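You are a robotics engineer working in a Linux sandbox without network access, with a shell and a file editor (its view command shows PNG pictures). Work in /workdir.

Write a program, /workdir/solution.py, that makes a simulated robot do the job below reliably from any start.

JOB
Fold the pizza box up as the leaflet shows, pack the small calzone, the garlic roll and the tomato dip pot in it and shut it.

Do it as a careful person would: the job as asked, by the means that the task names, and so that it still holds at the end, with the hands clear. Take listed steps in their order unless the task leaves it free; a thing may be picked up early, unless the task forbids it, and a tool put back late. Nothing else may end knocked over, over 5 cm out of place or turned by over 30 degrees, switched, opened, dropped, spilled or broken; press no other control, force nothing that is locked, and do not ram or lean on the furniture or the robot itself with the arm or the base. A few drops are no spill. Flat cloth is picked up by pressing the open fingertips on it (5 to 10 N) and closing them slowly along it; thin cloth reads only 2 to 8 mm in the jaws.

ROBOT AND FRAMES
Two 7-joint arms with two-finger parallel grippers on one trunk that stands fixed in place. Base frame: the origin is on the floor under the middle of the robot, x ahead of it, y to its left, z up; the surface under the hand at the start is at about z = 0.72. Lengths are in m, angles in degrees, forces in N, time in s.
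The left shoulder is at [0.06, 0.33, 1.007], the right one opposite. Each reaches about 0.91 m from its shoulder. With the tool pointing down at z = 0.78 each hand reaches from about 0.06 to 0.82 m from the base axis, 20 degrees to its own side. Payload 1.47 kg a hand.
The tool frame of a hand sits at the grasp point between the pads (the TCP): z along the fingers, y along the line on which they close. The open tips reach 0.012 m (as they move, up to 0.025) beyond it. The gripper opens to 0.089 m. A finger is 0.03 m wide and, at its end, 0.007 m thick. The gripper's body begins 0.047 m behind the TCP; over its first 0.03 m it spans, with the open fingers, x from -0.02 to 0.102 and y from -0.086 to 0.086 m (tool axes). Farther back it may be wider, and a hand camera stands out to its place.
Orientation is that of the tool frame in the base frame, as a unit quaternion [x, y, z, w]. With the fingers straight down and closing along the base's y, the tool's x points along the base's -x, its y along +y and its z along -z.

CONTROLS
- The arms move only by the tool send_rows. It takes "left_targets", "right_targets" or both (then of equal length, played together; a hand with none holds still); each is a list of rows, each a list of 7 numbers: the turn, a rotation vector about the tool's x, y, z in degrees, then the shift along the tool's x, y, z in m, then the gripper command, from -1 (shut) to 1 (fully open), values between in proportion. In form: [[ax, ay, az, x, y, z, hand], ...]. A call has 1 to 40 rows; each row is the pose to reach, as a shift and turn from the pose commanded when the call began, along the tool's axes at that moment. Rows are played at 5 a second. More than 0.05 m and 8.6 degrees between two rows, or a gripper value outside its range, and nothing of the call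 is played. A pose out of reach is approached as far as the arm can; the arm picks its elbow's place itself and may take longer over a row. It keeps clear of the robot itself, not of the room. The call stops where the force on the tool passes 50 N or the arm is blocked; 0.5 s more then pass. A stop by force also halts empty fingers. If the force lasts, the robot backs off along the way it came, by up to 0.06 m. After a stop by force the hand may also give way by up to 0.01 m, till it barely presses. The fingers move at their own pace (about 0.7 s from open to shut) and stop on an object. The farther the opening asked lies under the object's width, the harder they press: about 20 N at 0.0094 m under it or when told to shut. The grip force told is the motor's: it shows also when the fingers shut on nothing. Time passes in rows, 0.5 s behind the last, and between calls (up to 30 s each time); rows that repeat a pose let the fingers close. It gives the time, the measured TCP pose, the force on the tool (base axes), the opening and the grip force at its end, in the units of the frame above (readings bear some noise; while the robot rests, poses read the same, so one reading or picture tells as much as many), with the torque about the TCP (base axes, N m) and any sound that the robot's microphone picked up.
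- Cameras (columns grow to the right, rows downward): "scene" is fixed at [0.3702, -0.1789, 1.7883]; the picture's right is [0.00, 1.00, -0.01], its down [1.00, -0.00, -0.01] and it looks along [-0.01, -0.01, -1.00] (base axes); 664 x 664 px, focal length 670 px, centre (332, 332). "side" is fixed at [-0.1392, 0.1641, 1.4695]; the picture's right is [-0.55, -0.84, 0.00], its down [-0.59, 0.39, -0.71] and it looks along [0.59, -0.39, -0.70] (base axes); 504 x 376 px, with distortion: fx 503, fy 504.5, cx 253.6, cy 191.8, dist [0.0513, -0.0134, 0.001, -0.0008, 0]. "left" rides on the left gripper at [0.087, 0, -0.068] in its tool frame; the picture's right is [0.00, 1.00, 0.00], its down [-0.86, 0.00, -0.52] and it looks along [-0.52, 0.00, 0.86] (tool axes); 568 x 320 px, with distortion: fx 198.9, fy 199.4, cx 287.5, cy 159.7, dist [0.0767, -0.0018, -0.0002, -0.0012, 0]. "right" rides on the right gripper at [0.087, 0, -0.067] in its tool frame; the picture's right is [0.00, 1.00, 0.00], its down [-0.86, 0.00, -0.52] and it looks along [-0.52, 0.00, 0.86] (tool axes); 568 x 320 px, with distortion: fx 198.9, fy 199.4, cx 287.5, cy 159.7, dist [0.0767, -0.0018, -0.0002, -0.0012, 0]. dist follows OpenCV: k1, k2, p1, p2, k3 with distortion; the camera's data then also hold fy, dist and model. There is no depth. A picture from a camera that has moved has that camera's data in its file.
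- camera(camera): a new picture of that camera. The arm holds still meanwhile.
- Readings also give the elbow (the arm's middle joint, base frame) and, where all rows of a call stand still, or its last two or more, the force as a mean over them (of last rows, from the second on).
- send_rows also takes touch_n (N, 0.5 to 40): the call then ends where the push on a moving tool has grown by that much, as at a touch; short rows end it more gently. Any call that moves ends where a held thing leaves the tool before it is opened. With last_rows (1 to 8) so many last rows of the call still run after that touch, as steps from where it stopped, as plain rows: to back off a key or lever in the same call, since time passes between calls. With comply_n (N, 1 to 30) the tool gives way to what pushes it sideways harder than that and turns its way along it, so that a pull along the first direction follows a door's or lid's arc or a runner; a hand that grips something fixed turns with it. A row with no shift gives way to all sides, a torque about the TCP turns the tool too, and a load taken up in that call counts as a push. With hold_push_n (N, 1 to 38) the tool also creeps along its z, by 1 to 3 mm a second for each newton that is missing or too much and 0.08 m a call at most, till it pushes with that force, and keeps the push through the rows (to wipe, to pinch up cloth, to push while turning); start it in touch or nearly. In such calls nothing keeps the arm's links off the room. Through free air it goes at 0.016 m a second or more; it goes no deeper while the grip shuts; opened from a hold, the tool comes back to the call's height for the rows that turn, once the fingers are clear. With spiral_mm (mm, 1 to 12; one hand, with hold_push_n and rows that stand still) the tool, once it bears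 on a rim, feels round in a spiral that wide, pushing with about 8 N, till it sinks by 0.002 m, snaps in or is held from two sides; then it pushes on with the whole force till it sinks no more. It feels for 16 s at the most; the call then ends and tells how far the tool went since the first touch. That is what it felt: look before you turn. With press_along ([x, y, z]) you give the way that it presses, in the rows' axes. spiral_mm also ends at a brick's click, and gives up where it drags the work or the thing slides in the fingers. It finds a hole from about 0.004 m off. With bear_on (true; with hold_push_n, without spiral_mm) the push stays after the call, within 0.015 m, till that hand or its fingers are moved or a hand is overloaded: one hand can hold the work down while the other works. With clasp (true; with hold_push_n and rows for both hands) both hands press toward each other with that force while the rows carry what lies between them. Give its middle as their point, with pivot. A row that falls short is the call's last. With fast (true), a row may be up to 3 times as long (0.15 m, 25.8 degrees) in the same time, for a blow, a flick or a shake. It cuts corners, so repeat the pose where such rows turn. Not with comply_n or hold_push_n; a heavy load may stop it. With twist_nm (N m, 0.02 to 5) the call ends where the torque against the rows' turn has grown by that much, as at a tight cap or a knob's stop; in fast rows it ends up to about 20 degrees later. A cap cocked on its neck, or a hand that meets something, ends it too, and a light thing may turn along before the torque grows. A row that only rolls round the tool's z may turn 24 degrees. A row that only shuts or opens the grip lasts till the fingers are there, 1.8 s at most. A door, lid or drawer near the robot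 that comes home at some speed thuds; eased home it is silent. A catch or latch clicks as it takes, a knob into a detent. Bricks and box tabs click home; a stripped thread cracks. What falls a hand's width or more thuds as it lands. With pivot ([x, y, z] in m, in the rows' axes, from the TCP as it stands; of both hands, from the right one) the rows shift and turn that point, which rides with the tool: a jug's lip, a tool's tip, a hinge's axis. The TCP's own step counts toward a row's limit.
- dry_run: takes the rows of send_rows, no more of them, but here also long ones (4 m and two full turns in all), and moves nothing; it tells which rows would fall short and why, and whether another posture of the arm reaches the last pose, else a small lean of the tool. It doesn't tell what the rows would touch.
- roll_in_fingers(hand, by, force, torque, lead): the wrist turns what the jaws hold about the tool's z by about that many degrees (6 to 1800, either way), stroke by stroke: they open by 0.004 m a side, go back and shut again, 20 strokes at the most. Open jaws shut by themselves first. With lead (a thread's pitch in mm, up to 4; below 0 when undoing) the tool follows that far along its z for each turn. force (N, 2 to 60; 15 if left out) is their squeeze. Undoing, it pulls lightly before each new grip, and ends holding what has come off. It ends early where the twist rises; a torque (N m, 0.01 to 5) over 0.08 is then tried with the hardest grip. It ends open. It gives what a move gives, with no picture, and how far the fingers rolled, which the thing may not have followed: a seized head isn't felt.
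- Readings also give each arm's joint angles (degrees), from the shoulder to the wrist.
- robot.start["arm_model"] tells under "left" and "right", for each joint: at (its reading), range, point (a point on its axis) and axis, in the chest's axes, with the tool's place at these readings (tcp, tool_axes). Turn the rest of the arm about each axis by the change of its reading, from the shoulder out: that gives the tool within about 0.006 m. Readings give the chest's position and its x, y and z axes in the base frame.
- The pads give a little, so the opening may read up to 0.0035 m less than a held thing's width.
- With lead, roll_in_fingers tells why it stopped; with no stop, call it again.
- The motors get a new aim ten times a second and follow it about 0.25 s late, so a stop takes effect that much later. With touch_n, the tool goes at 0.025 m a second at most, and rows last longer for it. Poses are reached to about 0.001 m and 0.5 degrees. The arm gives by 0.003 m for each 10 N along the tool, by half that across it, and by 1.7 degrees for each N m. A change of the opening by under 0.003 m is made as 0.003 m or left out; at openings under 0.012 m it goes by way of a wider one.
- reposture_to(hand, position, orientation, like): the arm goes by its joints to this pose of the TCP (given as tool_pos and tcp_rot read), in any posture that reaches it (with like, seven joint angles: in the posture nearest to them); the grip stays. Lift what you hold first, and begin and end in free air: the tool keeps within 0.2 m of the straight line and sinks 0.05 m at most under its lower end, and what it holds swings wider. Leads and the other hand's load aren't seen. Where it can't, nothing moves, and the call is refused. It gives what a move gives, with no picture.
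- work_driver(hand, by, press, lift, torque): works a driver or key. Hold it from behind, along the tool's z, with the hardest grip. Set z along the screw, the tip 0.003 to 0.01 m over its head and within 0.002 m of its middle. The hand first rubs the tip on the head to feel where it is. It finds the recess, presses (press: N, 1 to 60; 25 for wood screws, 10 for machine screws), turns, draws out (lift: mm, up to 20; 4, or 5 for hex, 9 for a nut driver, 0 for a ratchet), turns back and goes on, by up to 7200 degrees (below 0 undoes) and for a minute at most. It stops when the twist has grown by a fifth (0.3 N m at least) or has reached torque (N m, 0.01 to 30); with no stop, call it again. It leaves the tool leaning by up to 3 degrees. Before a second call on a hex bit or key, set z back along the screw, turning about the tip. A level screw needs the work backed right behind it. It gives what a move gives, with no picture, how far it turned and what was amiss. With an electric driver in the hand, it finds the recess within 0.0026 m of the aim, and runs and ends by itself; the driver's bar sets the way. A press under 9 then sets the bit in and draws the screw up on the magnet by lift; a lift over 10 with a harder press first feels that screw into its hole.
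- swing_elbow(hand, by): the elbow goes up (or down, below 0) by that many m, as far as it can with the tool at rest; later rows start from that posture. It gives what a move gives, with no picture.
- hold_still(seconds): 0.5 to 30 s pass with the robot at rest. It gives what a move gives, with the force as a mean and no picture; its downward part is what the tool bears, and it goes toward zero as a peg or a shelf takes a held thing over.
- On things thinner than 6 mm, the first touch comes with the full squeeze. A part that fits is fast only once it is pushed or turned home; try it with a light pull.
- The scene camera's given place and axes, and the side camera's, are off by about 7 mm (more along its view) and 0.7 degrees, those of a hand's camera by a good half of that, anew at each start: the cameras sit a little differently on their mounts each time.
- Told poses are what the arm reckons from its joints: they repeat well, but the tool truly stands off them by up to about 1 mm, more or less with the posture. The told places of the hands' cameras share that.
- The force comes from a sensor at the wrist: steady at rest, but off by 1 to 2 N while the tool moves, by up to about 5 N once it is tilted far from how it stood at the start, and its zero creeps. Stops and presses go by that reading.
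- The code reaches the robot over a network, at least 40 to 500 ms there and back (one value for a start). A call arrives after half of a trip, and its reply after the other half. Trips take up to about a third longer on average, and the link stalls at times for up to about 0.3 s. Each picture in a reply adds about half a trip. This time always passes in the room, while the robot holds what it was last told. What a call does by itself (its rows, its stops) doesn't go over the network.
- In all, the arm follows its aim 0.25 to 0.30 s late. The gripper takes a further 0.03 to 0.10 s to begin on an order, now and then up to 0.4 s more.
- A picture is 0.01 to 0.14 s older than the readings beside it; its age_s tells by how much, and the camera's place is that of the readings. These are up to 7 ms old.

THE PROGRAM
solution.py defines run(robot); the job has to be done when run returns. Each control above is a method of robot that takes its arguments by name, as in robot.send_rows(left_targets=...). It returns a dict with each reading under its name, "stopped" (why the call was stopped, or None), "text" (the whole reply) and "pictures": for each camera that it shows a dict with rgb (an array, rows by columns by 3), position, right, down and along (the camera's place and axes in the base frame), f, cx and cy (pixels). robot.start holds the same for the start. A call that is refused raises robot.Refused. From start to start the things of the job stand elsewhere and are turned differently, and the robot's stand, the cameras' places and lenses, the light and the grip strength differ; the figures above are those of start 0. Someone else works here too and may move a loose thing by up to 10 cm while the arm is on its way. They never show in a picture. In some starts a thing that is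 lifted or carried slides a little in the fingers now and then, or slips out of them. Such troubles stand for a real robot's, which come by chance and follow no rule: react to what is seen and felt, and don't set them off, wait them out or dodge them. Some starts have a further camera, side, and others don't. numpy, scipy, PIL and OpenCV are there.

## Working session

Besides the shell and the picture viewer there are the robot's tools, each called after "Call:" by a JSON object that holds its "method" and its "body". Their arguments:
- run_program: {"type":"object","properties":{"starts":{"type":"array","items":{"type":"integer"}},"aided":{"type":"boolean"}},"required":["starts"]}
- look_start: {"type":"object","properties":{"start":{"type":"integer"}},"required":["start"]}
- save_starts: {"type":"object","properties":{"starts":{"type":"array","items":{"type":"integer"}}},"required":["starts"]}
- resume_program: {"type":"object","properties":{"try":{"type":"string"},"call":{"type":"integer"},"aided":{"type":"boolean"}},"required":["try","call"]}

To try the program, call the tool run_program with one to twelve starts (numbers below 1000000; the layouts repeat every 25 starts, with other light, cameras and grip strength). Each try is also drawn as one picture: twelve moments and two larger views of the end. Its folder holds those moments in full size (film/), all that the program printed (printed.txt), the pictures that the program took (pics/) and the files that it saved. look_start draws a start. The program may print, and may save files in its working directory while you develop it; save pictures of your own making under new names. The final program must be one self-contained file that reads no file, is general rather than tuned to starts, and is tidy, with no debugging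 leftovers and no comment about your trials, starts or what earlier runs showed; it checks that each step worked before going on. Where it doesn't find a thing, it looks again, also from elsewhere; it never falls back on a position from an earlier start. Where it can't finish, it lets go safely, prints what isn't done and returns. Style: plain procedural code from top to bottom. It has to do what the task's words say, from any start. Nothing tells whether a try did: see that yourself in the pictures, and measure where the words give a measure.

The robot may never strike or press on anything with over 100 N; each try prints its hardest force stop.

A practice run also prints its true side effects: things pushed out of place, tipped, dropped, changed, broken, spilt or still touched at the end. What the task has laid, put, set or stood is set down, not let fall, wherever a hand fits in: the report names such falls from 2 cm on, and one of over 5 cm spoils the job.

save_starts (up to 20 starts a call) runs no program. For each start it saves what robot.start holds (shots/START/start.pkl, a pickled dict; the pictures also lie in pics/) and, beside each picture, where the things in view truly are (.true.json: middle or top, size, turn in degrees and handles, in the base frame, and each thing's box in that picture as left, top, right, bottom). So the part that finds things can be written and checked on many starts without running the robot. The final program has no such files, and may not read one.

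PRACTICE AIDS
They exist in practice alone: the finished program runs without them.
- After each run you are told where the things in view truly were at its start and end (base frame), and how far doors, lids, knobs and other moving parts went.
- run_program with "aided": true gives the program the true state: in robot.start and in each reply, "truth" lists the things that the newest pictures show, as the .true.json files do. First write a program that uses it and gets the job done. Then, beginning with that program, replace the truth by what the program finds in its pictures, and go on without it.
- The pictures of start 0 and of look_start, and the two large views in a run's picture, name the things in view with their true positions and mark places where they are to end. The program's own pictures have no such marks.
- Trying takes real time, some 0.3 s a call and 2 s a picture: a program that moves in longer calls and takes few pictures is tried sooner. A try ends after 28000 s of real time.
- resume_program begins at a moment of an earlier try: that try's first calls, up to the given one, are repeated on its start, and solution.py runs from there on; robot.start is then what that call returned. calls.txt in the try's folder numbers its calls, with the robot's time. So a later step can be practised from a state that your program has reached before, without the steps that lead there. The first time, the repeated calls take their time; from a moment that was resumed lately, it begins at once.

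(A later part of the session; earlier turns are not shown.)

```bash
cd /workdir/src; cat p1_core.py p2_model.py
```

```text
"""Folds the flat pizza box, packs the calzone, the garlic roll and the dip pot, and shuts the box."""
import re

import cv2
import numpy as np
from scipy.spatial.transform import Rotation as Rot

TABLE_Z = 0.72
CARD = 0.003
SHOULDER = {"left": np.array([0.06, 0.33]), "right": np.array([0.06, -0.33])}
SHOULDER_Z = 1.007
SIDE = {"left": 1, "right": -1}
OTHER = {"left": "right", "right": "left"}
FULL_OPEN = 0.0888
HALF_FINGER = 0.015
UP = np.array([0.0, 0.0, 1.0])

# The robot, its last reply, each hand's commanded pose, and all that is known of the box and the room.
S = {}


class Trouble(Exception):
    pass


# ---------------------------------------------------------------- frames and poses


def turn(axis, degrees):
    return Rot.from_rotvec(np.asarray(axis, float) * degrees, degrees=True)


def flat(degrees):
    a = np.radians(degrees)
    return np.array([np.cos(a), np.sin(a), 0.0])


def heading_of(v):
    return np.degrees(np.arctan2(v[1], v[0]))


def wrap(degrees):
    return (degrees + 180) % 360 - 180


def unit(v):
    return v / np.linalg.norm(v, axis=-1, keepdims=True)


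def box_turn(box=None):
    """A box's place is (x, y, turn). Its X runs toward the far side wall and its Y toward the front wall."""
    return turn(UP, (S["box"] if box is None else box)[2])


def to_base(point, box=None):
    box = S["box"] if box is None else box
    return np.array([box[0], box[1], TABLE_Z]) + box_turn(box).apply(point)


def to_box(point):
    return box_turn().inv().apply(np.asarray(point) - [S["box"][0], S["box"][1], TABLE_Z])


def tip_length(opening):
    """How far the fingertips reach beyond the TCP."""
    return np.sqrt(0.0533 ** 2 - (opening / 2 - 0.0097) ** 2) - 0.0283


def hand_turn(heading, lean=0.0, toward=0.0):
    """Fingers down, the camera's side toward `heading`, the wrist leaning toward `toward`."""
    return turn(flat(toward + 90), lean) * turn(UP, heading) * turn([1, 0, 0], 180)


def tip_pose(point, rot, opening, x=0.0, y=0.0, box=None):
    """The pose that puts the point (x, y) of the fingertips' plane at a point of the box frame."""
    rot = box_turn(box) * rot
    return to_base(point, box) - rot.apply([x, y, tip_length(opening)]), rot, opening


def shifted(hand, by, opening=None):
    """The hand's commanded pose, shifted along the box's axes."""
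    pos, rot, now = S[hand]
    return pos + box_turn().apply(by), rot, now if opening is None else opening


def measured(hand):
    reply = S["reply"]
    return np.array(reply[hand + "_tool_pos"]), Rot.from_quat(reply[hand + "_tcp_rot"])


def tip_place(hand):
    pos, rot = measured(hand)
    return to_box(pos + rot.apply([0, 0, tip_length(S["reply"][hand + "_width"])]))


def force(hand):
    return box_turn().inv().apply(S["reply"][hand + "_ft_force"])


# ---------------------------------------------------------------- moving the arms


def sync(hand, stopped=False):
    """Takes the measured pose as the commanded one."""
    pos, rot = measured(hand)
    _, aim, opening = S[hand]
    S[hand] = pos, rot if stopped or (aim.inv() * rot).magnitude() > 0.012 else aim, opening


def rows_through(hand, poses, step):
    pos, rot, _ = S[hand]
    rows = []
    for pose in poses:
        spin = (rot.inv() * pose[1]).as_rotvec(degrees=True)
        count = int(max(np.linalg.norm(pose[0] - pos) / step, np.linalg.norm(spin) / 8) + 0.999) or 1
        for share in np.arange(1, count + 1) / count:
            rows.append((pos + (pose[0] - pos) * share, rot * turn(spin, share), pose[2]))
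        pos, rot, _ = pose
    return rows


def move_hands(ways, step=0.04, **options):
    """Leads hands through lists of (position, turn, opening), `step` a row. Tells whether a touch ended the move."""
    rows = {hand: rows_through(hand, poses, step) for hand, poses in ways.items()}
    count = max(len(r) for r in rows.values())
    first = 0
    while first < count:
        targets, last = {}, {}
        for hand, r in rows.items():
            pos, rot, _ = S[hand]
            part = [r[min(i, len(r) - 1)] for i in range(first, min(first + 40, count))]
            targets[hand + "_targets"] = [
                [*(rot.inv() * q).as_rotvec(degrees=True).tolist(), *rot.inv().apply(p - pos).tolist(),
                 float(np.clip(2 * w / FULL_OPEN - 1, -1, 1))] for p, q, w in part]
            last[hand] = part[-1]
        reply = S["reply"] = S["robot"].send_rows(**targets, **options)
        S.update(last)
        why = reply["stopped"]
        if "out of reach" in reply["text"] and max(np.linalg.norm(measured(h)[0] - S[h][0]) for h in rows) > 0.005:
            why = why or "out of reach"
        if not why:
            first += 40
            continue
        for hand in SIDE:
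            if hand in rows or "limit" in why:
                sync(hand, stopped=hand in rows)
        if "left the tool" in why and not S["carrying"]:
            first += max(int(re.search(r"row (\d+)", why).group(1)) - 2, 1)
        elif "touch_n" in options and not re.search("limit|reach|left the tool", why):
            return True
        else:
            raise Trouble("a move was cut short: " + why)
    return False


def move(hand, poses, step=0.04, **options):
    return move_hands({hand: poses}, step, **options)


def dwell(seconds):
    S["reply"] = S["robot"].hold_still(seconds=seconds)


def rise(hand, height):
    lack = TABLE_Z + height - S[hand][0][2]
    if lack > 0.005:
        move(hand, [shifted(hand, UP * lack)], 0.03)
    sync(hand)


def wrist_roll(hand, pos, rot):
    """The camera's heading, counted from the line that runs from the shoulder to the hand."""
    return wrap(heading_of(rot.apply([1, 0, 0])) - heading_of(pos[:2] - SHOULDER[hand]))


def travel(hand, pose, height=0.16):
    """Up, across and down to a pose, turning the way that the wrist allows."""
    rise(hand, height)
    pos, rot, _ = S[hand]
    goal = np.append(pose[0][:2], max(pose[0][2], TABLE_Z + height))
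    h0, h1 = (heading_of(r.apply([1, 0, 0])) for r in (rot, pose[1]))
    rolled = wrist_roll(hand, goal, pose[1]) - wrist_roll(hand, pos, rot)
    spin = rolled + wrap(h1 - h0 - rolled)
    rest = (rot.inv() * turn(UP, -spin) * pose[1]).as_rotvec(degrees=True)
    count = int(max(np.linalg.norm(goal - pos) / 0.045, (abs(spin) + np.linalg.norm(rest)) / 8)) + 1
    way = [(pos + (goal - pos) * s, turn(UP, spin * s) * rot * turn(rest, s), pose[2])
           for s in np.arange(1, count + 1) / count]
    move(hand, way + [pose], 0.046)
    sync(hand)


def reposture(hand, pos, rot):
    """Goes to a pose with the elbow straight above the line from the shoulder to the hand."""
    bearing = heading_of(pos[:2] - SHOULDER[hand])
    like = [-SIDE[hand] * bearing, -10, 0, 110, 0, 70, SIDE[hand] * wrist_roll(hand, pos, rot)]
    S["reply"] = S["robot"].reposture_to(hand=hand, position=pos.tolist(), orientation=rot.as_quat().tolist(),
                                         like=[float(a) for a in like])
    S[hand] = (*measured(hand), S[hand][2])


def press_to(hand, wanted, rest):
    """Leans on what the hand touches until it pushes with the force wanted (box axes)."""
    arm = tip_place(hand) - to_box([*SHOULDER[hand], SHOULDER_Z])
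    give = max(0.0011 * arm[:2] @ arm[:2], 0.0002)
    for _ in range(12):
        lack = np.asarray(wanted) + force(hand) - rest
        if np.abs(lack).max() < 2:
            break
        by = give * lack - (give - 0.0002) * unit(arm) * (unit(arm) @ lack)  # the arm is stiff along its length
        move(hand, [shifted(hand, by / max(1, np.linalg.norm(by) / 0.008))] * 2)


# ---------------------------------------------------------------- the box's shape


def mirrored(outline):
    return outline + [(-x, y) for x, y in outline[::-1]]


def make_panels():
    """name: (parent, a point of the crease, the heading out from it, outline), all as on the flat blank."""
    panels = {
        "base": (None, (0, 0), 0, mirrored([(0.1015, -0.1065), (0.1015, 0.1066)])),
        "front": ("base", (0, 0.1066), 90, mirrored([(0.1, 0.1066), (0.1, 0.1547)])),
        "top": ("front", (0, 0.1547), 90, mirrored([(0.0975, 0.1547), (0.0975, 0.1613)])),
        "inner": ("top", (0, 0.1613), 90, mirrored([(0.0975, 0.1613), (0.096, 0.207)])),
        "back": ("base", (0, -0.1065), -90, mirrored([(0.1, -0.1545), (0.1, -0.1065)])),
        "lid": ("back", (0, -0.1545), -90, mirrored([(0.097, -0.358), (0.097, -0.1545)])),
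        "flap": ("lid", (0, -0.358), -90, mirrored([(0.0805, -0.3975), (0.0925, -0.358)]))}
    for name, sign in (("far", 1), ("near", -1)):
        wall, out = name + " wall", 90 - 90 * sign
        for panel, parent, crease, heading, outline in (
                (wall, "base", (0.1015, 0), out,
                 [(0.1015, -0.1032), (0.1495, -0.1032), (0.1495, 0.1032), (0.1015, 0.1032)]),
                (name + " front ear", wall, (0.125, 0.1032), 90,
                 [(0.1045, 0.1032), (0.147, 0.1032), (0.147, 0.1425), (0.1375, 0.1625), (0.1045, 0.1625)]),
                (name + " back ear", wall, (0.125, -0.1032), -90,
                 [(0.1045, -0.1032), (0.147, -0.1032), (0.147, -0.139), (0.138, -0.159), (0.1045, -0.159)]),
                (name + " tab", "inner", (0, 0.207), 90, [(0.036, 0.207), (0.074, 0.207), (0.073, 0.21), (0.037, 0.21)]),
                (name + " wing", "lid", (0.097, -0.245), out,
                 [(0.097, -0.1595), (0.107, -0.163), (0.1195, -0.175), (0.1295, -0.19), (0.1365, -0.204),
                  (0.1365, -0.335), (0.097, -0.351)])):
            panels[panel] = (parent, (sign * crease[0], crease[1]), heading, [(sign * x, y) for x, y in outline])
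    return panels


PANELS = make_panels()
LOCKED = {"front": 90, "top": 81, "inner": 99, "far front ear": 90, "near front ear": 90}
TABLE, BROWN, WHITE = range(3)
TINTS = np.array([[0.25, 0.15], [-0.16, 0.29], [0.01, 0.02]])


def panel_frames(box, folds):
    """For each panel the turn and shift that take its points from the flat blank to the base frame."""
    frames = {"base": (box_turn(box).as_matrix(), np.array([box[0], box[1], TABLE_Z]))}
    for name, (parent, crease, out, _) in PANELS.items():
        if parent:
            rot, shift = frames[parent]
            fold, pivot = turn(flat(out - 90), folds[name]).as_matrix(), np.array([*crease, CARD / 2])
            frames[name] = rot @ fold, shift + rot @ (pivot - fold @ pivot)
    return frames


def panel_sides(name):
    corners = np.array(PANELS[name][3], float)
    runs = np.roll(corners, -1, axis=0) - corners
    normals = runs[:, ::-1] * [1, -1] / np.linalg.norm(runs, axis=1)[:, None]
    return corners, runs, normals * np.sign(np.sum(normals * (corners - corners.mean(0)), axis=1))[:, None]


def cast(origin, rays, frames):
    """What each ray meets first: its colour, the ray's length there and the panel's number (-1: the table)."""
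    colour, which = np.full(len(rays), TABLE), np.full(len(rays), -1)
    depth = np.full(len(rays), np.inf)
    for number, name in enumerate(PANELS):
        rot, shift = frames[name]
        corners, _, normals = panel_sides(name)
        planes = np.vstack([-UP, UP, np.pad(normals, ((0, 0), (0, 1)))])
        gaps = np.r_[0, CARD, np.sum(normals * corners, axis=1)] - planes @ ((origin - shift) @ rot)
        rates = rays @ rot @ planes.T
        lengths = gaps / np.where(np.abs(rates) < 1e-9, 1e-9, rates)
        entries = np.where(rates < 0, lengths, -np.inf)
        entry = entries.max(1)
        hit = (entry > 0) & (entry < np.where(rates < 0, np.inf, lengths).min(1)) & (entry < depth)
        depth[hit], which[hit] = entry[hit], number
        colour[hit] = np.where(entries[hit].argmax(1) == 0, WHITE, BROWN)
    return colour, depth, which
```

```bash
cd /workdir/src; cat p5_fold.py
```

```text
# ---------------------------------------------------------------- holding and shifting the box


def stand_by(hand):
    """Waits above its own end of the box, where its camera sees the whole of it."""
    travel(hand, tip_pose([0.04, SIDE[hand] * 0.22, 0.2], hand_turn(0), 0.0))


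def withdraw():
    """Takes both hands straight up off the box and back to where they wait."""
    for hand in sorted(SIDE, key=lambda hand: hand in S["release"]):
        let_go(hand)
        rise(hand, 0.14)
    for hand in SIDE:
        stand_by(hand)


def holder_pose(hand, spot, z):
    """Leaning back toward its own side, the hand rests on the lower corner of its shut fingertips."""
    return tip_pose([*spot, z], hand_turn(-90 * SIDE[hand], 30, 90 * SIDE[hand]), 0.0, x=-HALF_FINGER)


def hold_down(hand, spot, push, brace=(0, 0)):
    """Pins the card to the table at a spot, braced against the other hand's push, and finds the box once more."""
    travel(hand, holder_pose(hand, spot, 0.07))
    for _ in range(3):
        before = to_base([*spot, 0])
        locate()
        if np.linalg.norm(to_base([*spot, 0]) - before) < 0.01:
            break
        travel(hand, holder_pose(hand, spot, 0.07), 0.1)
    move(hand, [holder_pose(hand, spot, CARD + 0.004)] * 2, 0.02)
    rest, S["release"][hand] = force(hand), S[hand]
    move(hand, [holder_pose(hand, spot, CARD - 0.001)], 0.002)
    press_to(hand, [*brace, -push], rest)
    locate()
    if np.linalg.norm(tip_place(hand)[:2] - spot) > 0.035 or force(hand)[2] - rest[2] < 0.7 * push:
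        raise Trouble("the box is not held down")


def let_go(hand):
    if hand in S["release"]:
        move(hand, [S["release"].pop(hand)], 0.004)
        rise(hand, 0.12)


def slide_blank(change):
    """Presses both hands' shut fingertips on the card and shifts and turns it by about `change`."""
    def over(hand, z, box=None):
        return tip_pose([0, 0.13 if hand == "left" else -0.22, z], hand_turn(0), 0.0, box=box)
    for hand in SIDE:
        travel(hand, over(hand, 0.07))
    locate()
    move_hands({hand: [over(hand, 0.07), over(hand, CARD + 0.002)] for hand in SIDE}, 0.02)
    stroke = change * [1.25, 1.25, 1.6]  # the fingertips slip on the card
    count = int(max(np.linalg.norm(stroke[:2]) / 0.01, abs(stroke[2]) / 2)) + 1
    shares = [0] * 6 + [(i + 1) / count for i in range(count)] + [1] * 2
    move_hands({hand: [over(hand, CARD + 0.002, S["box"] + stroke * s) for s in shares] for hand in SIDE},
               hold_push_n=10)
    move_hands({hand: [shifted(hand, UP * 0.07)] for hand in SIDE}, 0.02)
    S["box"] = S["box"] + change


def drag_tray(change):
    """Pinches the locked front wall and draws the box along by `change`."""
    travel("left", tip_pose([0, 0.103, 0.08], hand_turn(0), 0.04))
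    locate()
    move("left", [tip_pose([0, 0.103, z], hand_turn(0), 0.04) for z in (0.08, 0.028)], 0.02)
    move("left", [shifted("left", np.zeros(3), 0.0)] * 4)
    goal = S["box"] + change
    move("left", [tip_pose([0, 0.103, 0.028], hand_turn(0), 0.04, box=goal)[:2] + (0.0,)], 0.015)
    S["box"] = goal
    move("left", [shifted("left", np.zeros(3), 0.04)] * 3)


def bring_box(x, y):
    """Brings the box to a place, square to the robot."""
    for _ in range(10):
        change = np.array([x, y, 0]) - S["box"]
        if np.all(np.abs(change) < [0.008, 0.012, 2.5]):
            return
        if S["locked"]:
            drag_tray(change)
        else:
            slide_blank(change / max(1, np.linalg.norm(change[:2]) / 0.08, abs(change[2]) / 18))
        for hand in SIDE:
            stand_by(hand)
        locate()
    raise Trouble("the box could not be shifted to a free place")


def make_room(least_x, ahead, span):
    """Shifts the box, if need be, so that the hands work clear of the robot's body and of what stands beyond it."""
    x, y, yaw = S["box"]
    low = max(least_x, S["edge"] + 0.11)
    high = max(min(free_ahead(y + span[0], y + span[1]) - ahead, S["home"] + 0.02), low + 0.02)
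    if not low <= x <= high or abs(y - S["lane"]) > 0.02 or abs(yaw) > 5:
        bring_box(np.clip(S["home"], low + 0.008, high - 0.008), S["lane"])


def choose_place():
    """The place for the flat blank: between the wall and the serving board, on the table and within reach."""
    ahead = free_ahead(S["wall"], S["wall"] + 0.68)
    S["home"] = min(max(S["edge"] + 0.14, 0.44), max(ahead - 0.255, 0.403))
    S["board"] = free_left(S["home"] - 0.16, S["home"] + 0.16)
    S["lane"] = np.clip(S["board"] - 0.265, S["wall"] + 0.42, S["wall"] + 0.52)


# ---------------------------------------------------------------- folding panels that lie flat

# name: (length from the crease, angle pushed to, least rest angle, holding spot, holding force, brace,
#        least x of the box, room needed beyond the box's middle, the stretch of Y that needs it)
FLAPS = {
    "near wall": (0.048, 158, 88, (0.035, 0.01), 22, (-4, 0), 0.395, 0.16, (-0.2, 0.2)),
    "far wall": (0.048, 158, 88, (-0.035, 0.01), 22, (4, 0), 0.32, 0.245, (-0.1, 0.1)),
    "front": (0.1004, 95, 35, (0, -0.07), 22, (0, 3), 0.32, 0.15, (-0.4, 0.2)),
    "far wing": (0.038, 158, 90, (-0.035, -0.24), 27, (5, 0), 0.32, 0.217, (-0.36, -0.17)),
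    "near wing": (0.038, 158, 90, (0.035, -0.24), 27, (-5, 0), 0.43, 0.14, (-0.36, -0.17)),
    "flap": (0.039, 97, 48, (0, -0.215), 27, (0, -4), 0.36, 0.13, (-0.45, 0.1))}


def flap_pose(name, reach, z, lead=0.0, lift=0.0):
    """The narrow faces of the half-open fingers stand `reach` outside a crease, the second finger's tip at height z.
    The first finger is `lead` nearer to the crease and `lift` higher."""
    _, crease, out, _ = PANELS[name]
    half = 0.0285
    rot = turn(UP, -np.degrees(lead / (2 * half))) * turn(flat(out), -np.degrees(lift / (2 * half))) * hand_turn(out)
    point = np.array([*crease, z]) + flat(out) * reach + flat(out + 90) * half
    return tip_pose(point, rot, 0.05, x=-HALF_FINGER, y=-half)


def feel_card(hand, name):
    """Touches the flat panel with one fingertip; returns how far off the table's told height is."""
    def at(z):
        return flap_pose(name, FLAPS[name][0] - 0.025, z, 0.003, -0.001)
    move(hand, [at(0.06)])
    move(hand, [at(CARD + 0.005)] * 2, 0.02)
    rest = force(hand)
    for z in np.arange(CARD + 0.0015, CARD - 0.005, -0.0005):
        move(hand, [at(z)] * 2, 0.002)
        if (force(hand) - rest)[2] > 1.5:
            table = measured(hand)[0][2] - at(CARD + 0.001)[0][2]
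            move(hand, [at(0.008)])
            return table
    raise Trouble(f"the {name} was not felt")


def catch_edge(hand, name):
    """Lifts a flat panel's edge by friction with one finger and slips the other's tip under it.
    Returns how far inside the edge the hand then aims."""
    length, out, table = FLAPS[name][0], flat(PANELS[name][2]), feel_card(hand, name)
    move(hand, [flap_pose(name, length + 0.011, 0.008, 0.003, -0.001)] * 2, 0.02)
    rest = force(hand)
    move(hand, [flap_pose(name, length + 0.011, table + 0.001, 0.003, -0.001)] * 2, 0.003)
    reach, push, down = length + 0.007, 0.0, 0.0
    for _ in range(20):
        reach -= np.clip((9.5 - push) * 0.0004, 0.0008, 0.003) * (push < 8)
        table += np.clip((down - 1) * 0.0003, 0, 0.001)
        move(hand, [flap_pose(name, reach, table + 0.001, 0.003, -0.001)] * 2)
        push, down = (force(hand) - rest) @ out, (force(hand) - rest)[2]
        if (push >= 8 and down < 2) or reach < length - 0.016:
            break
    if push < 7:
        raise Trouble(f"the edge of the {name} was not felt")
    move(hand, [flap_pose(name, reach - inward, table + 0.0005, lead, lift) for inward, lead, lift in (
        (0, 0.003, 0.002), (0, 0.003, 0.004), (0.0005, 0.003, 0.0055),
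        (0.002, 0.001, 0.0055), (0.004, -0.001, 0.0055), (0.004, -0.004, 0.0055))])
    return length - reach + 0.005


def arc_pose(name, angle, preload):
    """The fingers behind a panel that stands at `angle`: under its edge at first, on its back past upright."""
    length, (c, s, _) = FLAPS[name][0], flat(angle)
    slant = np.interp(angle, [25, 50], [1, 0])
    if angle <= 90:
        reach = length * c - np.interp(angle, [25, 60], [preload, 0.002])
        z = max(length * s - np.interp(angle, [20, 50, 90], [0.005, 0.005, 0.011]), 0.0015)
    else:
        r = length - np.interp(angle, [90, 140], [0.011, 0.008])
        reach, z = r * c - 0.002 * s, r * s + 0.002 * c
    return flap_pose(name, reach, z, -0.004 * slant, 0.003 * slant)


def sweep_flap(hand, name, angle):
    """Pushes a panel round its crease to `angle`, well past where it is to stay, and lets the crease set."""
    length, first = FLAPS[name][0], min(S["folds"][name], 50)
    if first < 6:
        first, preload = np.degrees(0.01 / length), catch_edge(hand, name)
    else:
        preload = 0.005
        pos, rot, opening = arc_pose(name, first, preload)
        outside = pos + box_turn().apply(flat(PANELS[name][2]) * 0.02)
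        move(hand, [(outside + UP * 0.06, rot, opening), (outside, rot, opening)], 0.02)
    for part in np.array_split(np.arange(first, 58, np.degrees(0.0034 / length)), 2):
        move(hand, [arc_pose(name, a, preload) for a in part] or [S[hand]], 0.006)
        if force(hand) @ flat(PANELS[name][2]) > 17:
            move(hand, [shifted(hand, flat(PANELS[name][2]) * 0.02)], 0.005)
            raise Trouble(f"the {name} jams against the fingers")
    move(hand, [arc_pose(name, a, preload) for a in [*range(60, min(angle, 130), 5), *np.arange(130, angle), angle]])
    dwell(4)
    for _ in range(3 if angle > 120 else 0):
        high = measured(hand)[0][2] - arc_pose(name, angle, preload)[0][2] - 0.0035
        if high < 0.001 or np.linalg.norm(force(hand)) > 25:
            break
        move(hand, [shifted(hand, -UP * min(high, 0.003))])
        dwell(4)
    dwell(2)
    move(hand, [arc_pose(name, a, preload) for a in range(angle - 10, 39, -10)])


def fold_flap(name):
    """One hand holds the box down and the other folds a panel up."""
    length, angle, least, spot, push, brace, *room = FLAPS[name]
    hand = "left" if name == "front" else "right"
    for attempt in range(4):
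        try:
            make_room(*room)
            travel(hand, flap_pose(name, length, 0.17))
            hold_down(OTHER[hand], spot, push, brace)
            sweep_flap(hand, name, angle + min(attempt, 2))
            travel(hand, flap_pose(name, length, 0.17))
            S["folds"][name] = 0.6 * angle
            locate(name, *[ear for ear in EARS if PANELS[ear][0] == name])
            let_go(OTHER[hand])
            stand_by(OTHER[hand])
            stand_by(hand)
        except Trouble as trouble:
            recover(trouble, name)
        if S["folds"][name] >= least - attempt:
            return
    raise Trouble(f"the {name} does not stay up")


def recover(trouble, *changed):
    print("Starting the step again:", trouble)
    withdraw()
    locate(*changed)


# ---------------------------------------------------------------- the ears and the front wall

# name: (side in X, end in Y, least x of the box, room needed beyond its middle, the stretch of Y that needs it)
EARS = {"far back ear": (1, -1, 0.32, 0.225, (-0.25, -0.03)), "far front ear": (1, 1, 0.32, 0.225, (0.03, 0.2)),
        "near front ear": (-1, 1, 0.34, 0.15, (-0.4, 0.2)), "near back ear": (-1, -1, 0.395, 0.15, (-0.4, 0.2))}


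def ear_pose(name, angle, z=0.009):
    """The shut fingers behind an ear that has come `angle` round its upright crease, leading with one corner."""
    side, end = EARS[name][:2]
    rot = hand_turn(0, 22 if end < 0 else 16, 90 * end)
    corners = rot.apply([[x, y, 0] for x in (-HALF_FINGER, HALF_FINGER) for y in (-0.007, 0.007)])
    c, s, _ = flat(angle)
    along, out = np.array([-side * s, end * c, 0]), np.array([side * c, end * s, 0])
    weight = np.exp(-(corners @ out) / 0.003)
    lead = weight @ corners / weight.sum()
    place = along * (0.039 - lead @ along) + out * (0.0015 - (corners @ out).min())
    return tip_pose(place + [side * 0.103, end * 0.1032, z], rot, 0.0)


def fold_ear(name):
    side, end, *room = EARS[name]
    hand = "left" if end > 0 else "right"
    for attempt in range(4):
        try:
            make_room(*room)
            hold_down(OTHER[hand], (0, -0.07 if end > 0 else 0.05), 20)
            angle = 150 + 3 * attempt
            travel(hand, ear_pose(name, -90, 0.08))
            move(hand, [ear_pose(name, a) for a in [*range(-90, 31, 15), *np.linspace(40, angle, 12)]], 0.02)
            dwell(6)
            move(hand, [ear_pose(name, a) for a in range(angle - 10, 59, -20)] + [ear_pose(name, 60, 0.09)], 0.02)
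            stand_by(hand)
            S["folds"][name] = 0.6 * angle
            locate(name)
            let_go(OTHER[hand])
            stand_by(OTHER[hand])
        except Trouble as trouble:
            recover(trouble, name)
        if S["folds"][name] >= 80:
            return
    raise Trouble(f"the {name} does not stay in")


def roll_pose(angle):
    """The shut fingertips bear on the inner wall, which stands `angle` past upright on the raised front wall."""
    top = flat(min(angle * 0.6, 90))
    hinge = np.array([0.1066 - 0.0066 * top[1], 0.0496 + 0.0066 * top[0]])
    c, s, _ = flat(angle)
    twist = np.interp(angle, [105, 150], [0, 90])
    depth = flat(twist) @ [0.007, HALF_FINGER, 0]
    reach, depth = (0.036, -depth) if angle <= 90 else (np.interp(angle, [90, 120, 155], [0.026, 0.036, 0.047]), depth)
    y, z = hinge + reach * np.array([-s, c]) + 0.0015 * np.array([c, s])
    y += np.interp(angle, [30, 60, 120, 160], [0, 0.007, 0.007, 0])
    return tip_pose([0, y - depth, max(z, CARD + 0.0015)], hand_turn(twist), 0.0)


def roll_inner_wall(most_force):
    """Rolls the inner wall over the ears and pushes its foot on until the tabs are over their slots."""
    move("left", [tip_pose([0, 0.22, z], hand_turn(0), 0.0) for z in (0.2, 0.06)], 0.03)
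    rest = force("left")
    move("left", [tip_pose([0, y, z], hand_turn(0), 0.0) for y, z in ((0.19, 0.06), (0.15, 0.075), (0.125, 0.085))]
         + [roll_pose(10)], 0.008)
    move("left", [roll_pose(a) for a in [*range(15, 106, 6), *np.arange(112.5, 166, 7.5)]], 0.004)
    for _ in range(18):
        move("left", [shifted("left", [0, 0.003, 0])] * 2)
        push, y = (rest - force("left"))[1], tip_place("left")[1]
        if push > most_force or y > 0.092 or (y > 0.085 and push > most_force - 4):
            break
    dwell(2)
    move_hands({"left": [shifted("left", [0, -0.004 * i, 0]) for i in range(1, 13)],
                "right": [shifted("right", UP * 0.0005 * i) for i in range(1, 5)]})
    rise("left", 0.1)


def lock_front_wall():
    for attempt in range(4):
        try:
            make_room(*FLAPS["front"][6:])
            hold_down("right", (0, -0.07), 36, (0, -5))
            roll_inner_wall(30 + attempt)
            let_go("right")
            stand_by("right")
            travel("left", tip_pose([0, 0.06, 0.17], hand_turn(-90), 0.0))
            S["folds"].update(LOCKED)
            locate("front", "top", "inner")
            stand_by("left")
        except Trouble as trouble:
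            recover(trouble, "front", "top", "inner")
        if S["folds"]["front"] > 83 and S["folds"]["front"] + S["folds"]["top"] + S["folds"]["inner"] > 260:
            S["folds"].update(LOCKED)
            S["locked"] = True
            return
    raise Trouble("the front wall's tabs did not lock")


# ---------------------------------------------------------------- the lid


def lid_place(angle, along, outside=0.0):
    """A point of the lid (box frame) when the lid has come `angle` round from lying open."""
    wall, lid = flat(angle - max(min(angle * 0.35, 16), angle - 90)), flat(angle)
    hinge = np.array([0, -0.1065 - 0.048 * wall[0], 0.0015 + 0.048 * wall[1]])
    return hinge + along * np.array([0, -lid[0], lid[1]]) + outside * np.array([0, -lid[1], -lid[0]])


def flap_grip(angle, opening):
    return tip_pose(lid_place(angle, 0.2005, -0.016), hand_turn(0, angle + 12, 90), 0.003)[:2] + (opening,)


def lid_push(y, z, lean):
    """The leading corners of the half-open fingertips, which lean back from the lid."""
    return tip_pose([0, y, z], hand_turn(-90, lean, -90), 0.05, x=-HALF_FINGER)


def lift_lid():
    """Lifts the lid by its flap, which starts the back wall's crease, and lets it down again."""
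    pos, rot, opening = flap_grip(0, 0.07)
    move("right", [(pos + UP * 0.05, rot, opening)])
    move("right", [flap_grip(0, 0.07)], 0.02)
    move("right", [flap_grip(0, 0.0)] * 4)
    if S["reply"]["right_width"] < 0.0015:
        raise Trouble("the lid's flap is not in the fingers")
    move("right", [flap_grip(a, 0.0) for a in range(5, 56, 5)], 0.02)
    dwell(4)
    move("right", [flap_grip(a, 0.0) for a in range(50, 14, -5)] + [flap_grip(15, 0.07)] * 3, 0.02)
    move("right", [(S["right"][0] + S["right"][1].apply([0, 0, -0.05]), *S["right"][1:])], 0.02)


def push_back_wall_up():
    """Pushes the lid up from its far edge, then lower down until the back wall stands."""
    def arc(angle, back=0.0, up=0.0):
        c, s, _ = flat(angle) * 0.253
        return lid_push(-0.1065 - c - back, max(s - np.interp(angle, [15, 40], [0.025, 0.04]), 0.008) + up, 0)
    travel("right", arc(6, 0.03, 0.08))
    move("right", [arc(6, 0.03)], 0.02)
    move("right", [arc(a) for a in range(12, 62, 4)] + [lid_push(*place) for place in (
        (-0.2135, 0.18, 0), (-0.18, 0.185, 20), (-0.162, 0.15, 36), (-0.14, 0.066, 40), (-0.105, 0.067, 40))], 0.01)
    dwell(5)
    move("right", [lid_push(*place) for place in ((-0.15, 0.06, 40), (-0.2, 0.07, 30), (-0.32, 0.1, 0))], 0.01)


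def raise_lid():
    make_room(*FLAPS["flap"][6:])
    travel("right", tip_pose([0, -0.34, 0.2], hand_turn(0), 0.07))
    hold_down("left", (0, 0.045), 22)
    lift_lid()
    push_back_wall_up()
    let_go("left")
    stand_by("left")
    travel("right", tip_pose([0.04, -0.38, 0.26], hand_turn(0), 0.0), 0.28)
    S["folds"].update(back=44, lid=5)
    locate("back")
    if S["folds"]["back"] < 25:
        raise Trouble("the back wall does not stay up")
```

```bash
cd /workdir/src; cat p3_vis.py p4_look.py
```

```text
# ---------------------------------------------------------------- fitting the box to pictures


def tint(rgb):
    """Green over red and green over blue, as logarithms: shade changes them little."""
    logs = np.log(rgb + 4)
    return logs[..., 1:2] - logs[..., ::2]


def arm_balls(hand, with_gripper):
    """Balls (middle, radius) that together cover one arm."""
    pos, rot = measured(hand)
    elbow, cuff = np.array(S["reply"][hand + "_elbow"]), pos + rot.apply([0, 0, -0.24])
    wrist = cuff + 0.076 * unit(np.append(SHOULDER[hand] - cuff[:2], 0))
    chain = [np.append(SHOULDER[hand], TABLE_Z), np.append(SHOULDER[hand], SHOULDER_Z), elbow, wrist]
    balls = [(p, 0.07) for a, b in zip(chain, chain[1:]) for p in np.linspace(a, b, 7)]
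    if with_gripper:
        balls += [(pos + rot.apply([0, y, -0.075]), 0.04) for y in (-0.05, 0, 0.05)]
        balls += [(pos + rot.apply([0, 0, -z]), 0.065) for z in (0.13, 0.18, 0.24)]
    return balls


def make_view(camera, picture):
    left, _, right = np.linalg.svd([picture["right"], picture["down"], picture["along"]])
    rgb = np.asarray(picture["rgb"], np.float32)
    coarse = cv2.blur(rgb, (5, 5))[::4, ::4]
    tints = tint(coarse)
    green = (tints[..., 0] > 0.02) & (tints.sum(-1) > 0.28)
    if green.sum() > 200:
        S["light", camera] = np.median(tints[green], axis=0) - TINTS[TABLE], np.median(coarse[green][:, 1])
    view = {"camera": camera, "axes": left @ right, "origin": np.array(picture["position"], float),
            "dist": picture.get("dist", np.zeros(5)), "middle": np.array([picture["cx"], picture["cy"]]) - 0.5,
            "focal": np.array([picture["f"], picture.get("fy", picture["f"])]),
            "light": S.get(("light", camera), (np.zeros(2), 90.0))}
    shown = np.ones(rgb.shape[:2], np.uint8)
    for centre, radius in [ball for hand in SIDE for ball in arm_balls(hand, hand != camera)]:
        sight = centre - view["origin"]
        if sight @ view["axes"][2] > radius:
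            u = unit(np.cross(sight, view["axes"][1]))
            rim = [centre + radius * (x * u + y * unit(np.cross(sight, u))) for x, y, _ in map(flat, range(0, 360, 30))]
            cv2.fillPoly(shown, [pixels(view, slopes(view, np.array(rim))).astype(np.int32)], 0)
    if camera in SIDE:
        shown[int(0.9 * len(shown)):] = 0
    view["rgb"] = rgb * shown[..., None]
    return view


def camera_pose(view, mount=None):
    """The camera's place and axes, set right by what is known of how it sits on its mount."""
    mount = S["mount"][view["camera"]] if mount is None else mount
    return view["origin"] + mount[:3] @ view["axes"], turn(mount[3:], 1).as_matrix() @ view["axes"]


def slopes(view, points, mount=None):
    """The sight lines to points, as x and y over depth in the camera's axes."""
    origin, axes = camera_pose(view, mount)
    local = (points - origin) @ axes.T
    return local[..., :2] / np.maximum(local[..., 2:], 1e-4)


def pixels(view, slope):
    k1, k2, p1, p2, k3 = view["dist"]
    x, y = np.moveaxis(np.clip(slope, -2, 2), -1, 0)
    r = x * x + y * y
    scale = 1 + k1 * r + k2 * r ** 2 + k3 * r ** 3
    bent = np.stack([x * scale + 2 * p1 * x * y + p2 * (r + 2 * x * x),
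                     y * scale + p1 * (r + 2 * y * y) + 2 * p2 * x * y], -1)
    return bent * view["focal"] + view["middle"]


def sample(view, slope):
    """The picture's colours along a grid of sight lines; black where the picture tells nothing."""
    return cv2.remap(view["rgb"], pixels(view, slope).astype(np.float32), None, cv2.INTER_LINEAR)


def likeness(view, rgb):
    """How much each colour looks like the table, the card's brown inside and its white outside (0 to 1)."""
    shade, brightness = view["light"]
    gaps = np.sum((tint(rgb)[..., None, :] - shade - TINTS) ** 2, axis=-1)
    odds = np.exp(-gaps / 0.02) * (rgb[..., 1:2] > np.array([0.15, 0.3, 0.8]) * brightness)
    odds[..., WHITE] += 1e-9
    whole = odds.sum(-1, keepdims=True) + np.exp(-gaps[..., WHITE:] / 0.02) * (rgb[..., 1:2] <= 0.8 * brightness)
    return odds / (whole + 0.004)


def expected(view, slope, frames):
    origin, axes = camera_pose(view)
    rays = np.concatenate([slope, np.ones_like(slope[..., :1])], -1).reshape(-1, 3) @ axes
    return cast(origin, rays, frames)[0].reshape(slope.shape[:-1])


def edge_samples():
    rows = []
    for number, name in enumerate(PANELS):
        for corner, run in zip(*panel_sides(name)[:2]):
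            count = int(np.linalg.norm(run) / 0.006) + 1
            rows += [[number, *(corner + run * (i + 0.5) / count), z, *unit(run), 0]
                     for i in range(count) for z in (0, CARD)]
    rows = np.array(rows)
    return rows[:, 0].astype(int), rows[:, 1:4], rows[:, 4:]


EDGES = edge_samples()


def edge_points(frames, chosen, ahead=0.0):
    panel, point, run = (part[chosen] for part in EDGES)
    rots, shifts = (np.array([frames[name][i] for name in PANELS])[panel] for i in (0, 1))
    return np.einsum("nij,nj->ni", rots, point + ahead * run) + shifts


def match_edges(view, frames, span):
    """Looks for the box's edges within `span` pixels of where they should be.
    Returns the samples found, their sight lines and normals, and how many could have been found."""
    chosen = np.arange(len(EDGES[0]))
    slope = slopes(view, edge_points(frames, chosen))
    normal = unit((slopes(view, edge_points(frames, chosen, 0.001)) - slope)[:, ::-1] * [1, -1] + 1e-12)
    def across(offsets):
        return slope[chosen, None] + normal[chosen, None] * np.asarray(offsets)[..., None] / view["focal"][0]
    chosen = chosen[sample(view, across([-4, 0, 4])).min((1, 2)) > 0]
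    if len(chosen):
        c = expected(view, across([-3.5, -1.5, -0.3, 0.3, 1.5, 3.5]), frames).T
        clear = (c[0] == c[1]) & (c[2] != c[3]) & (c[4] == c[5]) & (c[1] != c[4])
        chosen, before, after = chosen[clear], c[1][clear], c[4][clear]
    if not len(chosen):
        return chosen, slope[chosen], normal[chosen], 0
    rows, offsets = np.arange(len(chosen)), np.arange(-span - 4, span + 5)
    like = cv2.blur(likeness(view, sample(view, across(offsets))), (4, 1))
    score = np.minimum(like[rows, 2:-6, before], like[rows, 7:-1, after])
    best = (score - 0.15 * np.abs(offsets[4:-4]) / span).argmax(1)
    rgb = sample(view, across(offsets[best + 4][:, None] + np.arange(-4, 5)))
    middle, change = (TINTS[before] + TINTS[after]) / 2 + view["light"][0], TINTS[before] - TINTS[after]
    level = np.sum((tint(rgb) - middle[:, None]) * change[:, None], axis=-1) * rgb.mean(-1)
    high, low = level[:, :2].mean(1, keepdims=True), level[:, -2:].mean(1, keepdims=True)
    fine = np.clip((level[:, 2:-2] - low) / np.maximum(high - low, 1e-6), -0.2, 1.2).sum(1) - 2.5
    found = score[rows, best] > 0.6
    target = across((offsets[best + 4] + fine)[:, None])[:, 0]
    return chosen[found], target[found], normal[chosen][found], len(chosen)


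def fit_box(views, loose, spans=(10, 4, 3), calibrate=False):
    """Fits the box's place, the folds in `loose` (name: doubt in degrees) and, if asked, the cameras' mounts
    to the edges in the views. Returns the share of edges that fit and the doubt left in place (m) and turn."""
    cameras = sorted({view["camera"] for view in views}) if calibrate else []
    prior = np.r_[S["box"], [S["folds"][name] for name in loose], np.zeros(6 * len(cameras))]
    doubt = np.r_[0.05, 0.05, 10, list(loose.values()), ([0.005] * 3 + [0.6] * 3) * len(cameras)]
    def state(change):
        values = prior + change * doubt
        mounts = dict(zip(cameras, values[3 + len(loose):].reshape(-1, 6)))
        return values[:3], {**S["folds"], **dict(zip(loose, values[3:]))}, {**S["mount"], **mounts}
    def misses(change):
        box, folds, mounts = state(change)
        frames = panel_frames(box, folds)
        return np.concatenate([
            np.sum((slopes(view, edge_points(frames, chosen), mounts[view["camera"]]) - target) * normal, axis=1)
            * view["focal"][0] for view, (chosen, target, normal, _) in zip(views, matches)])
    change = np.zeros(len(prior))
    for span in spans:
        matches = [match_edges(view, panel_frames(S["box"], S["folds"]), span) for view in views]
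        miss = misses(change)
        rates = np.stack([(misses(change + step) - miss) / 0.001 for step in np.eye(len(change)) * 0.001], 1)
        step = np.zeros(len(change))
        for scale in np.geomspace(span, 0.8, 8):
            weights = 0.25 / (1 + ((miss + rates @ step) / scale) ** 2) ** 2
            stiffness = (rates.T * weights) @ rates + np.eye(len(change))
            step = -np.linalg.solve(stiffness, (rates.T * weights) @ miss + change)
        change += step
        S["box"], S["folds"], S["mount"] = state(change)
    left = np.sqrt(np.diag(np.linalg.inv(stiffness))) * doubt
    return np.sum(np.abs(misses(change)) < 1.5) / max(sum(m[3] for m in matches), 1), left[:2].max(), left[2]


def table_grid(xs, ys, z=0.0):
    x, y = np.meshgrid(xs, ys, indexing="ij")
    return np.stack([x, y, np.full_like(x, TABLE_Z + z)], -1)


def search_box(views, reach, yaws):
    """Tries every place within `reach` (x, y) of the last known one and each of the turns; takes the best."""
    cell = 0.005
    xs, ys = (S["box"][i] + cell * np.arange(-int(half / cell), int(half / cell) + 1)
              for i, half in enumerate(np.add(reach, [0.33, 0.44])))
    dx, dy = (int(r / cell) for r in reach)
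    grids = [slopes(view, table_grid(xs, ys)) for view in views]
    likes = [likeness(view, sample(view, grid)).astype(np.float32) for view, grid in zip(views, grids)]
    best = -np.inf, S["box"]
    for yaw in yaws:
        frames, score = panel_frames([*S["box"][:2], yaw], S["folds"]), 0
        for view, grid, like in zip(views, grids, likes):
            colours = expected(view, grid[dx:-dx, dy:-dy], frames)
            near = cv2.dilate((colours != TABLE).astype(np.uint8), np.ones((9, 9), np.uint8))
            pattern = np.array([[1, -1, 0], [-1, 1, -0.5], [-1, -0.5, 0.5]])[colours] * near[..., None]
            score = score + cv2.matchTemplate(like, pattern.astype(np.float32), cv2.TM_CCORR)
        i, j = np.unravel_index(score.argmax(), score.shape)
        if score[i, j] > best[0]:
            best = score[i, j], S["box"] * [1, 1, 0] + [(i - dx) * cell, (j - dy) * cell, yaw]
    S["box"] = best[1]


def scan_fold(views, name, angles):
    """Sets one fold to the angle at which the box looks most like the pictures."""
    family = [name]
    for child, (parent, *_) in PANELS.items():
        if parent in family:
            family.append(child)
    chosen = np.flatnonzero(np.isin(EDGES[0], [list(PANELS).index(member) for member in family]))[::5]
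    tries = [panel_frames(S["box"], {**S["folds"], name: angle}) for angle in angles]
    swept = np.vstack([edge_points(frames, chosen) for frames in tries])
    scores = -0.02 * np.abs(np.asarray(angles) - S["folds"][name])
    for view in views:
        slope = np.clip(slopes(view, swept), [-1.3, -0.8], [1.3, 0.8])
        low, high = slope.min(0) - 0.01, slope.max(0) + 0.01
        pitch = max(np.sqrt(np.prod(high - low) / 2500), 1.5 / view["focal"][0])
        grid = np.stack(np.meshgrid(*map(np.arange, low, high, [pitch] * 2)), -1)
        like = likeness(view, sample(view, grid))
        known = like.sum(-1) > 0.3
        for i, frames in enumerate(tries if known.any() else []):
            scores[i] += like[known][np.arange(known.sum()), expected(view, grid[known], frames)].sum()
    S["folds"][name] = float(angles[scores.argmax()])


# ---------------------------------------------------------------- looking


def look(*cameras):
    return [make_view(camera, S["robot"].camera(camera=camera)["pictures"][camera]) for camera in cameras]


def survey():
    """Looks at the table from several sides, finds the flat blank and learns how the cameras sit on their mounts."""
    for dx, dy in ((0, 0), (0.07, 0.06), (-0.02, 0.1)):
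        def above(x, y):
            return np.array([x + dx, y + dy, TABLE_Z + 0.33])
        reposture("left", above(0.36, 0.30), hand_turn(90))
        left = look("left")
        reposture("right", above(0.50, -0.30), hand_turn(0))
        right = look("right")
        for x, y, heading in ((0.50, -0.08, 0), (0.45, -0.12, 90), (0.33, -0.28, 180)):
            travel("right", (above(x, y), hand_turn(heading), FULL_OPEN))
            right += look("right")
        scene = look("scene")
        travel("left", (above(0.50, 0.03), hand_turn(0), FULL_OPEN))
        views = left + look("left") + right + scene
        S["box"], S["mount"] = np.array([0.45, -0.13, 0.0]), {camera: np.zeros(6) for camera in S["mount"]}
        search_box([right[0], right[-1]] + scene, (0.2, 0.25), range(-50, 51, 5))
        if fit_box(views, {}, (12, 8, 4, 3, 3), calibrate=True)[0] > 0.6:
            map_table(views)
            return
    raise Trouble("the flat box was not found")


def map_table(views):
    """Notes the table's near edge, the wall at its right end, and the places where something stands on it."""
    xs, ys = np.arange(0.1, 1.0, 0.005), np.arange(-0.9, 0.45, 0.005)
    grid = table_grid(xs, ys)
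    votes = sum(likeness(view, sample(view, slopes(view, grid)))[..., TABLE] > 0.7 for view in views)
    sure = cv2.morphologyEx((votes >= 2).astype(np.uint8), cv2.MORPH_OPEN, np.ones((5, 5), np.uint8))
    S["edge"] = np.percentile(xs[sure.argmax(0)][sure.any(0)], 15)
    S["wall"] = np.percentile(ys[sure.argmax(1)][sure.any(1)], 15)
    zenith = to_base(UP * 100)
    card = cast(zenith, grid.reshape(-1, 3) - zenith, panel_frames(S["box"], S["folds"]))[2] >= 0
    free = (votes > 0) | cv2.dilate(card.reshape(votes.shape).astype(np.uint8), np.ones((3, 3), np.uint8))
    taken = cv2.morphologyEx(1 - free.astype(np.uint8), cv2.MORPH_OPEN, np.ones((7, 7), np.uint8))
    S["taken"] = grid[taken > 0][:, :2]


def free_ahead(y_from, y_to):
    """How far from the robot the table is clear, over a stretch of y."""
    x, y = S["taken"].T
    return x[(x > S["edge"] + 0.25) & (y > max(y_from, S["wall"] + 0.06)) & (y < y_to)].min(initial=1.0)


def free_left(x_from, x_to):
    """How far to the left the table is clear, over a stretch of x."""
    x, y = S["taken"].T
    return y[(x > max(x_from, S["edge"] + 0.02)) & (x < x_to) & (y > S["wall"] + 0.6)].min(initial=0.45)


def locate(*changed):
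    """Finds the box's place and folds anew; `changed` names the folds that may have come far from the known ones."""
    known = S["box"], S["folds"]
    loose = {name: 6 for name, angle in S["folds"].items()
             if (abs(angle) > 3 or name in changed) and not (S["locked"] and name in LOCKED)}
    for glance in ([0.03, 0, 0.03], [-0.06, 0, 0.02], [0.03, 0, 0.02], None):
        views = look("scene", "left", "right")
        fits = []
        for widely in (False, True):
            S["box"], S["folds"] = known[0], dict(known[1])
            if widely:
                search_box(views, (0.11, 0.11), known[0][2] + np.arange(-24, 25, 4))
            for name in changed:
                scan_fold(views, name, np.arange(-44, 125, 4))
            share, place_doubt, turn_doubt = fit_box(views, loose, (10, 6, 4, 3))
            fits.append((share * (place_doubt < 0.001 and turn_doubt < 0.5), S["box"], S["folds"]))
            if fits[0][0] > 0.72:
                break
        share, S["box"], S["folds"] = max(fits, key=lambda fit: fit[0])
        if share > 0.5:
            return views
        S["box"], S["folds"] = known
        for hand in SIDE:
            if glance and S[hand][0][2] > TABLE_Z + 0.18:
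                move(hand, [shifted(hand, glance)])
    raise Trouble("the box was not recognised in the pictures")
```

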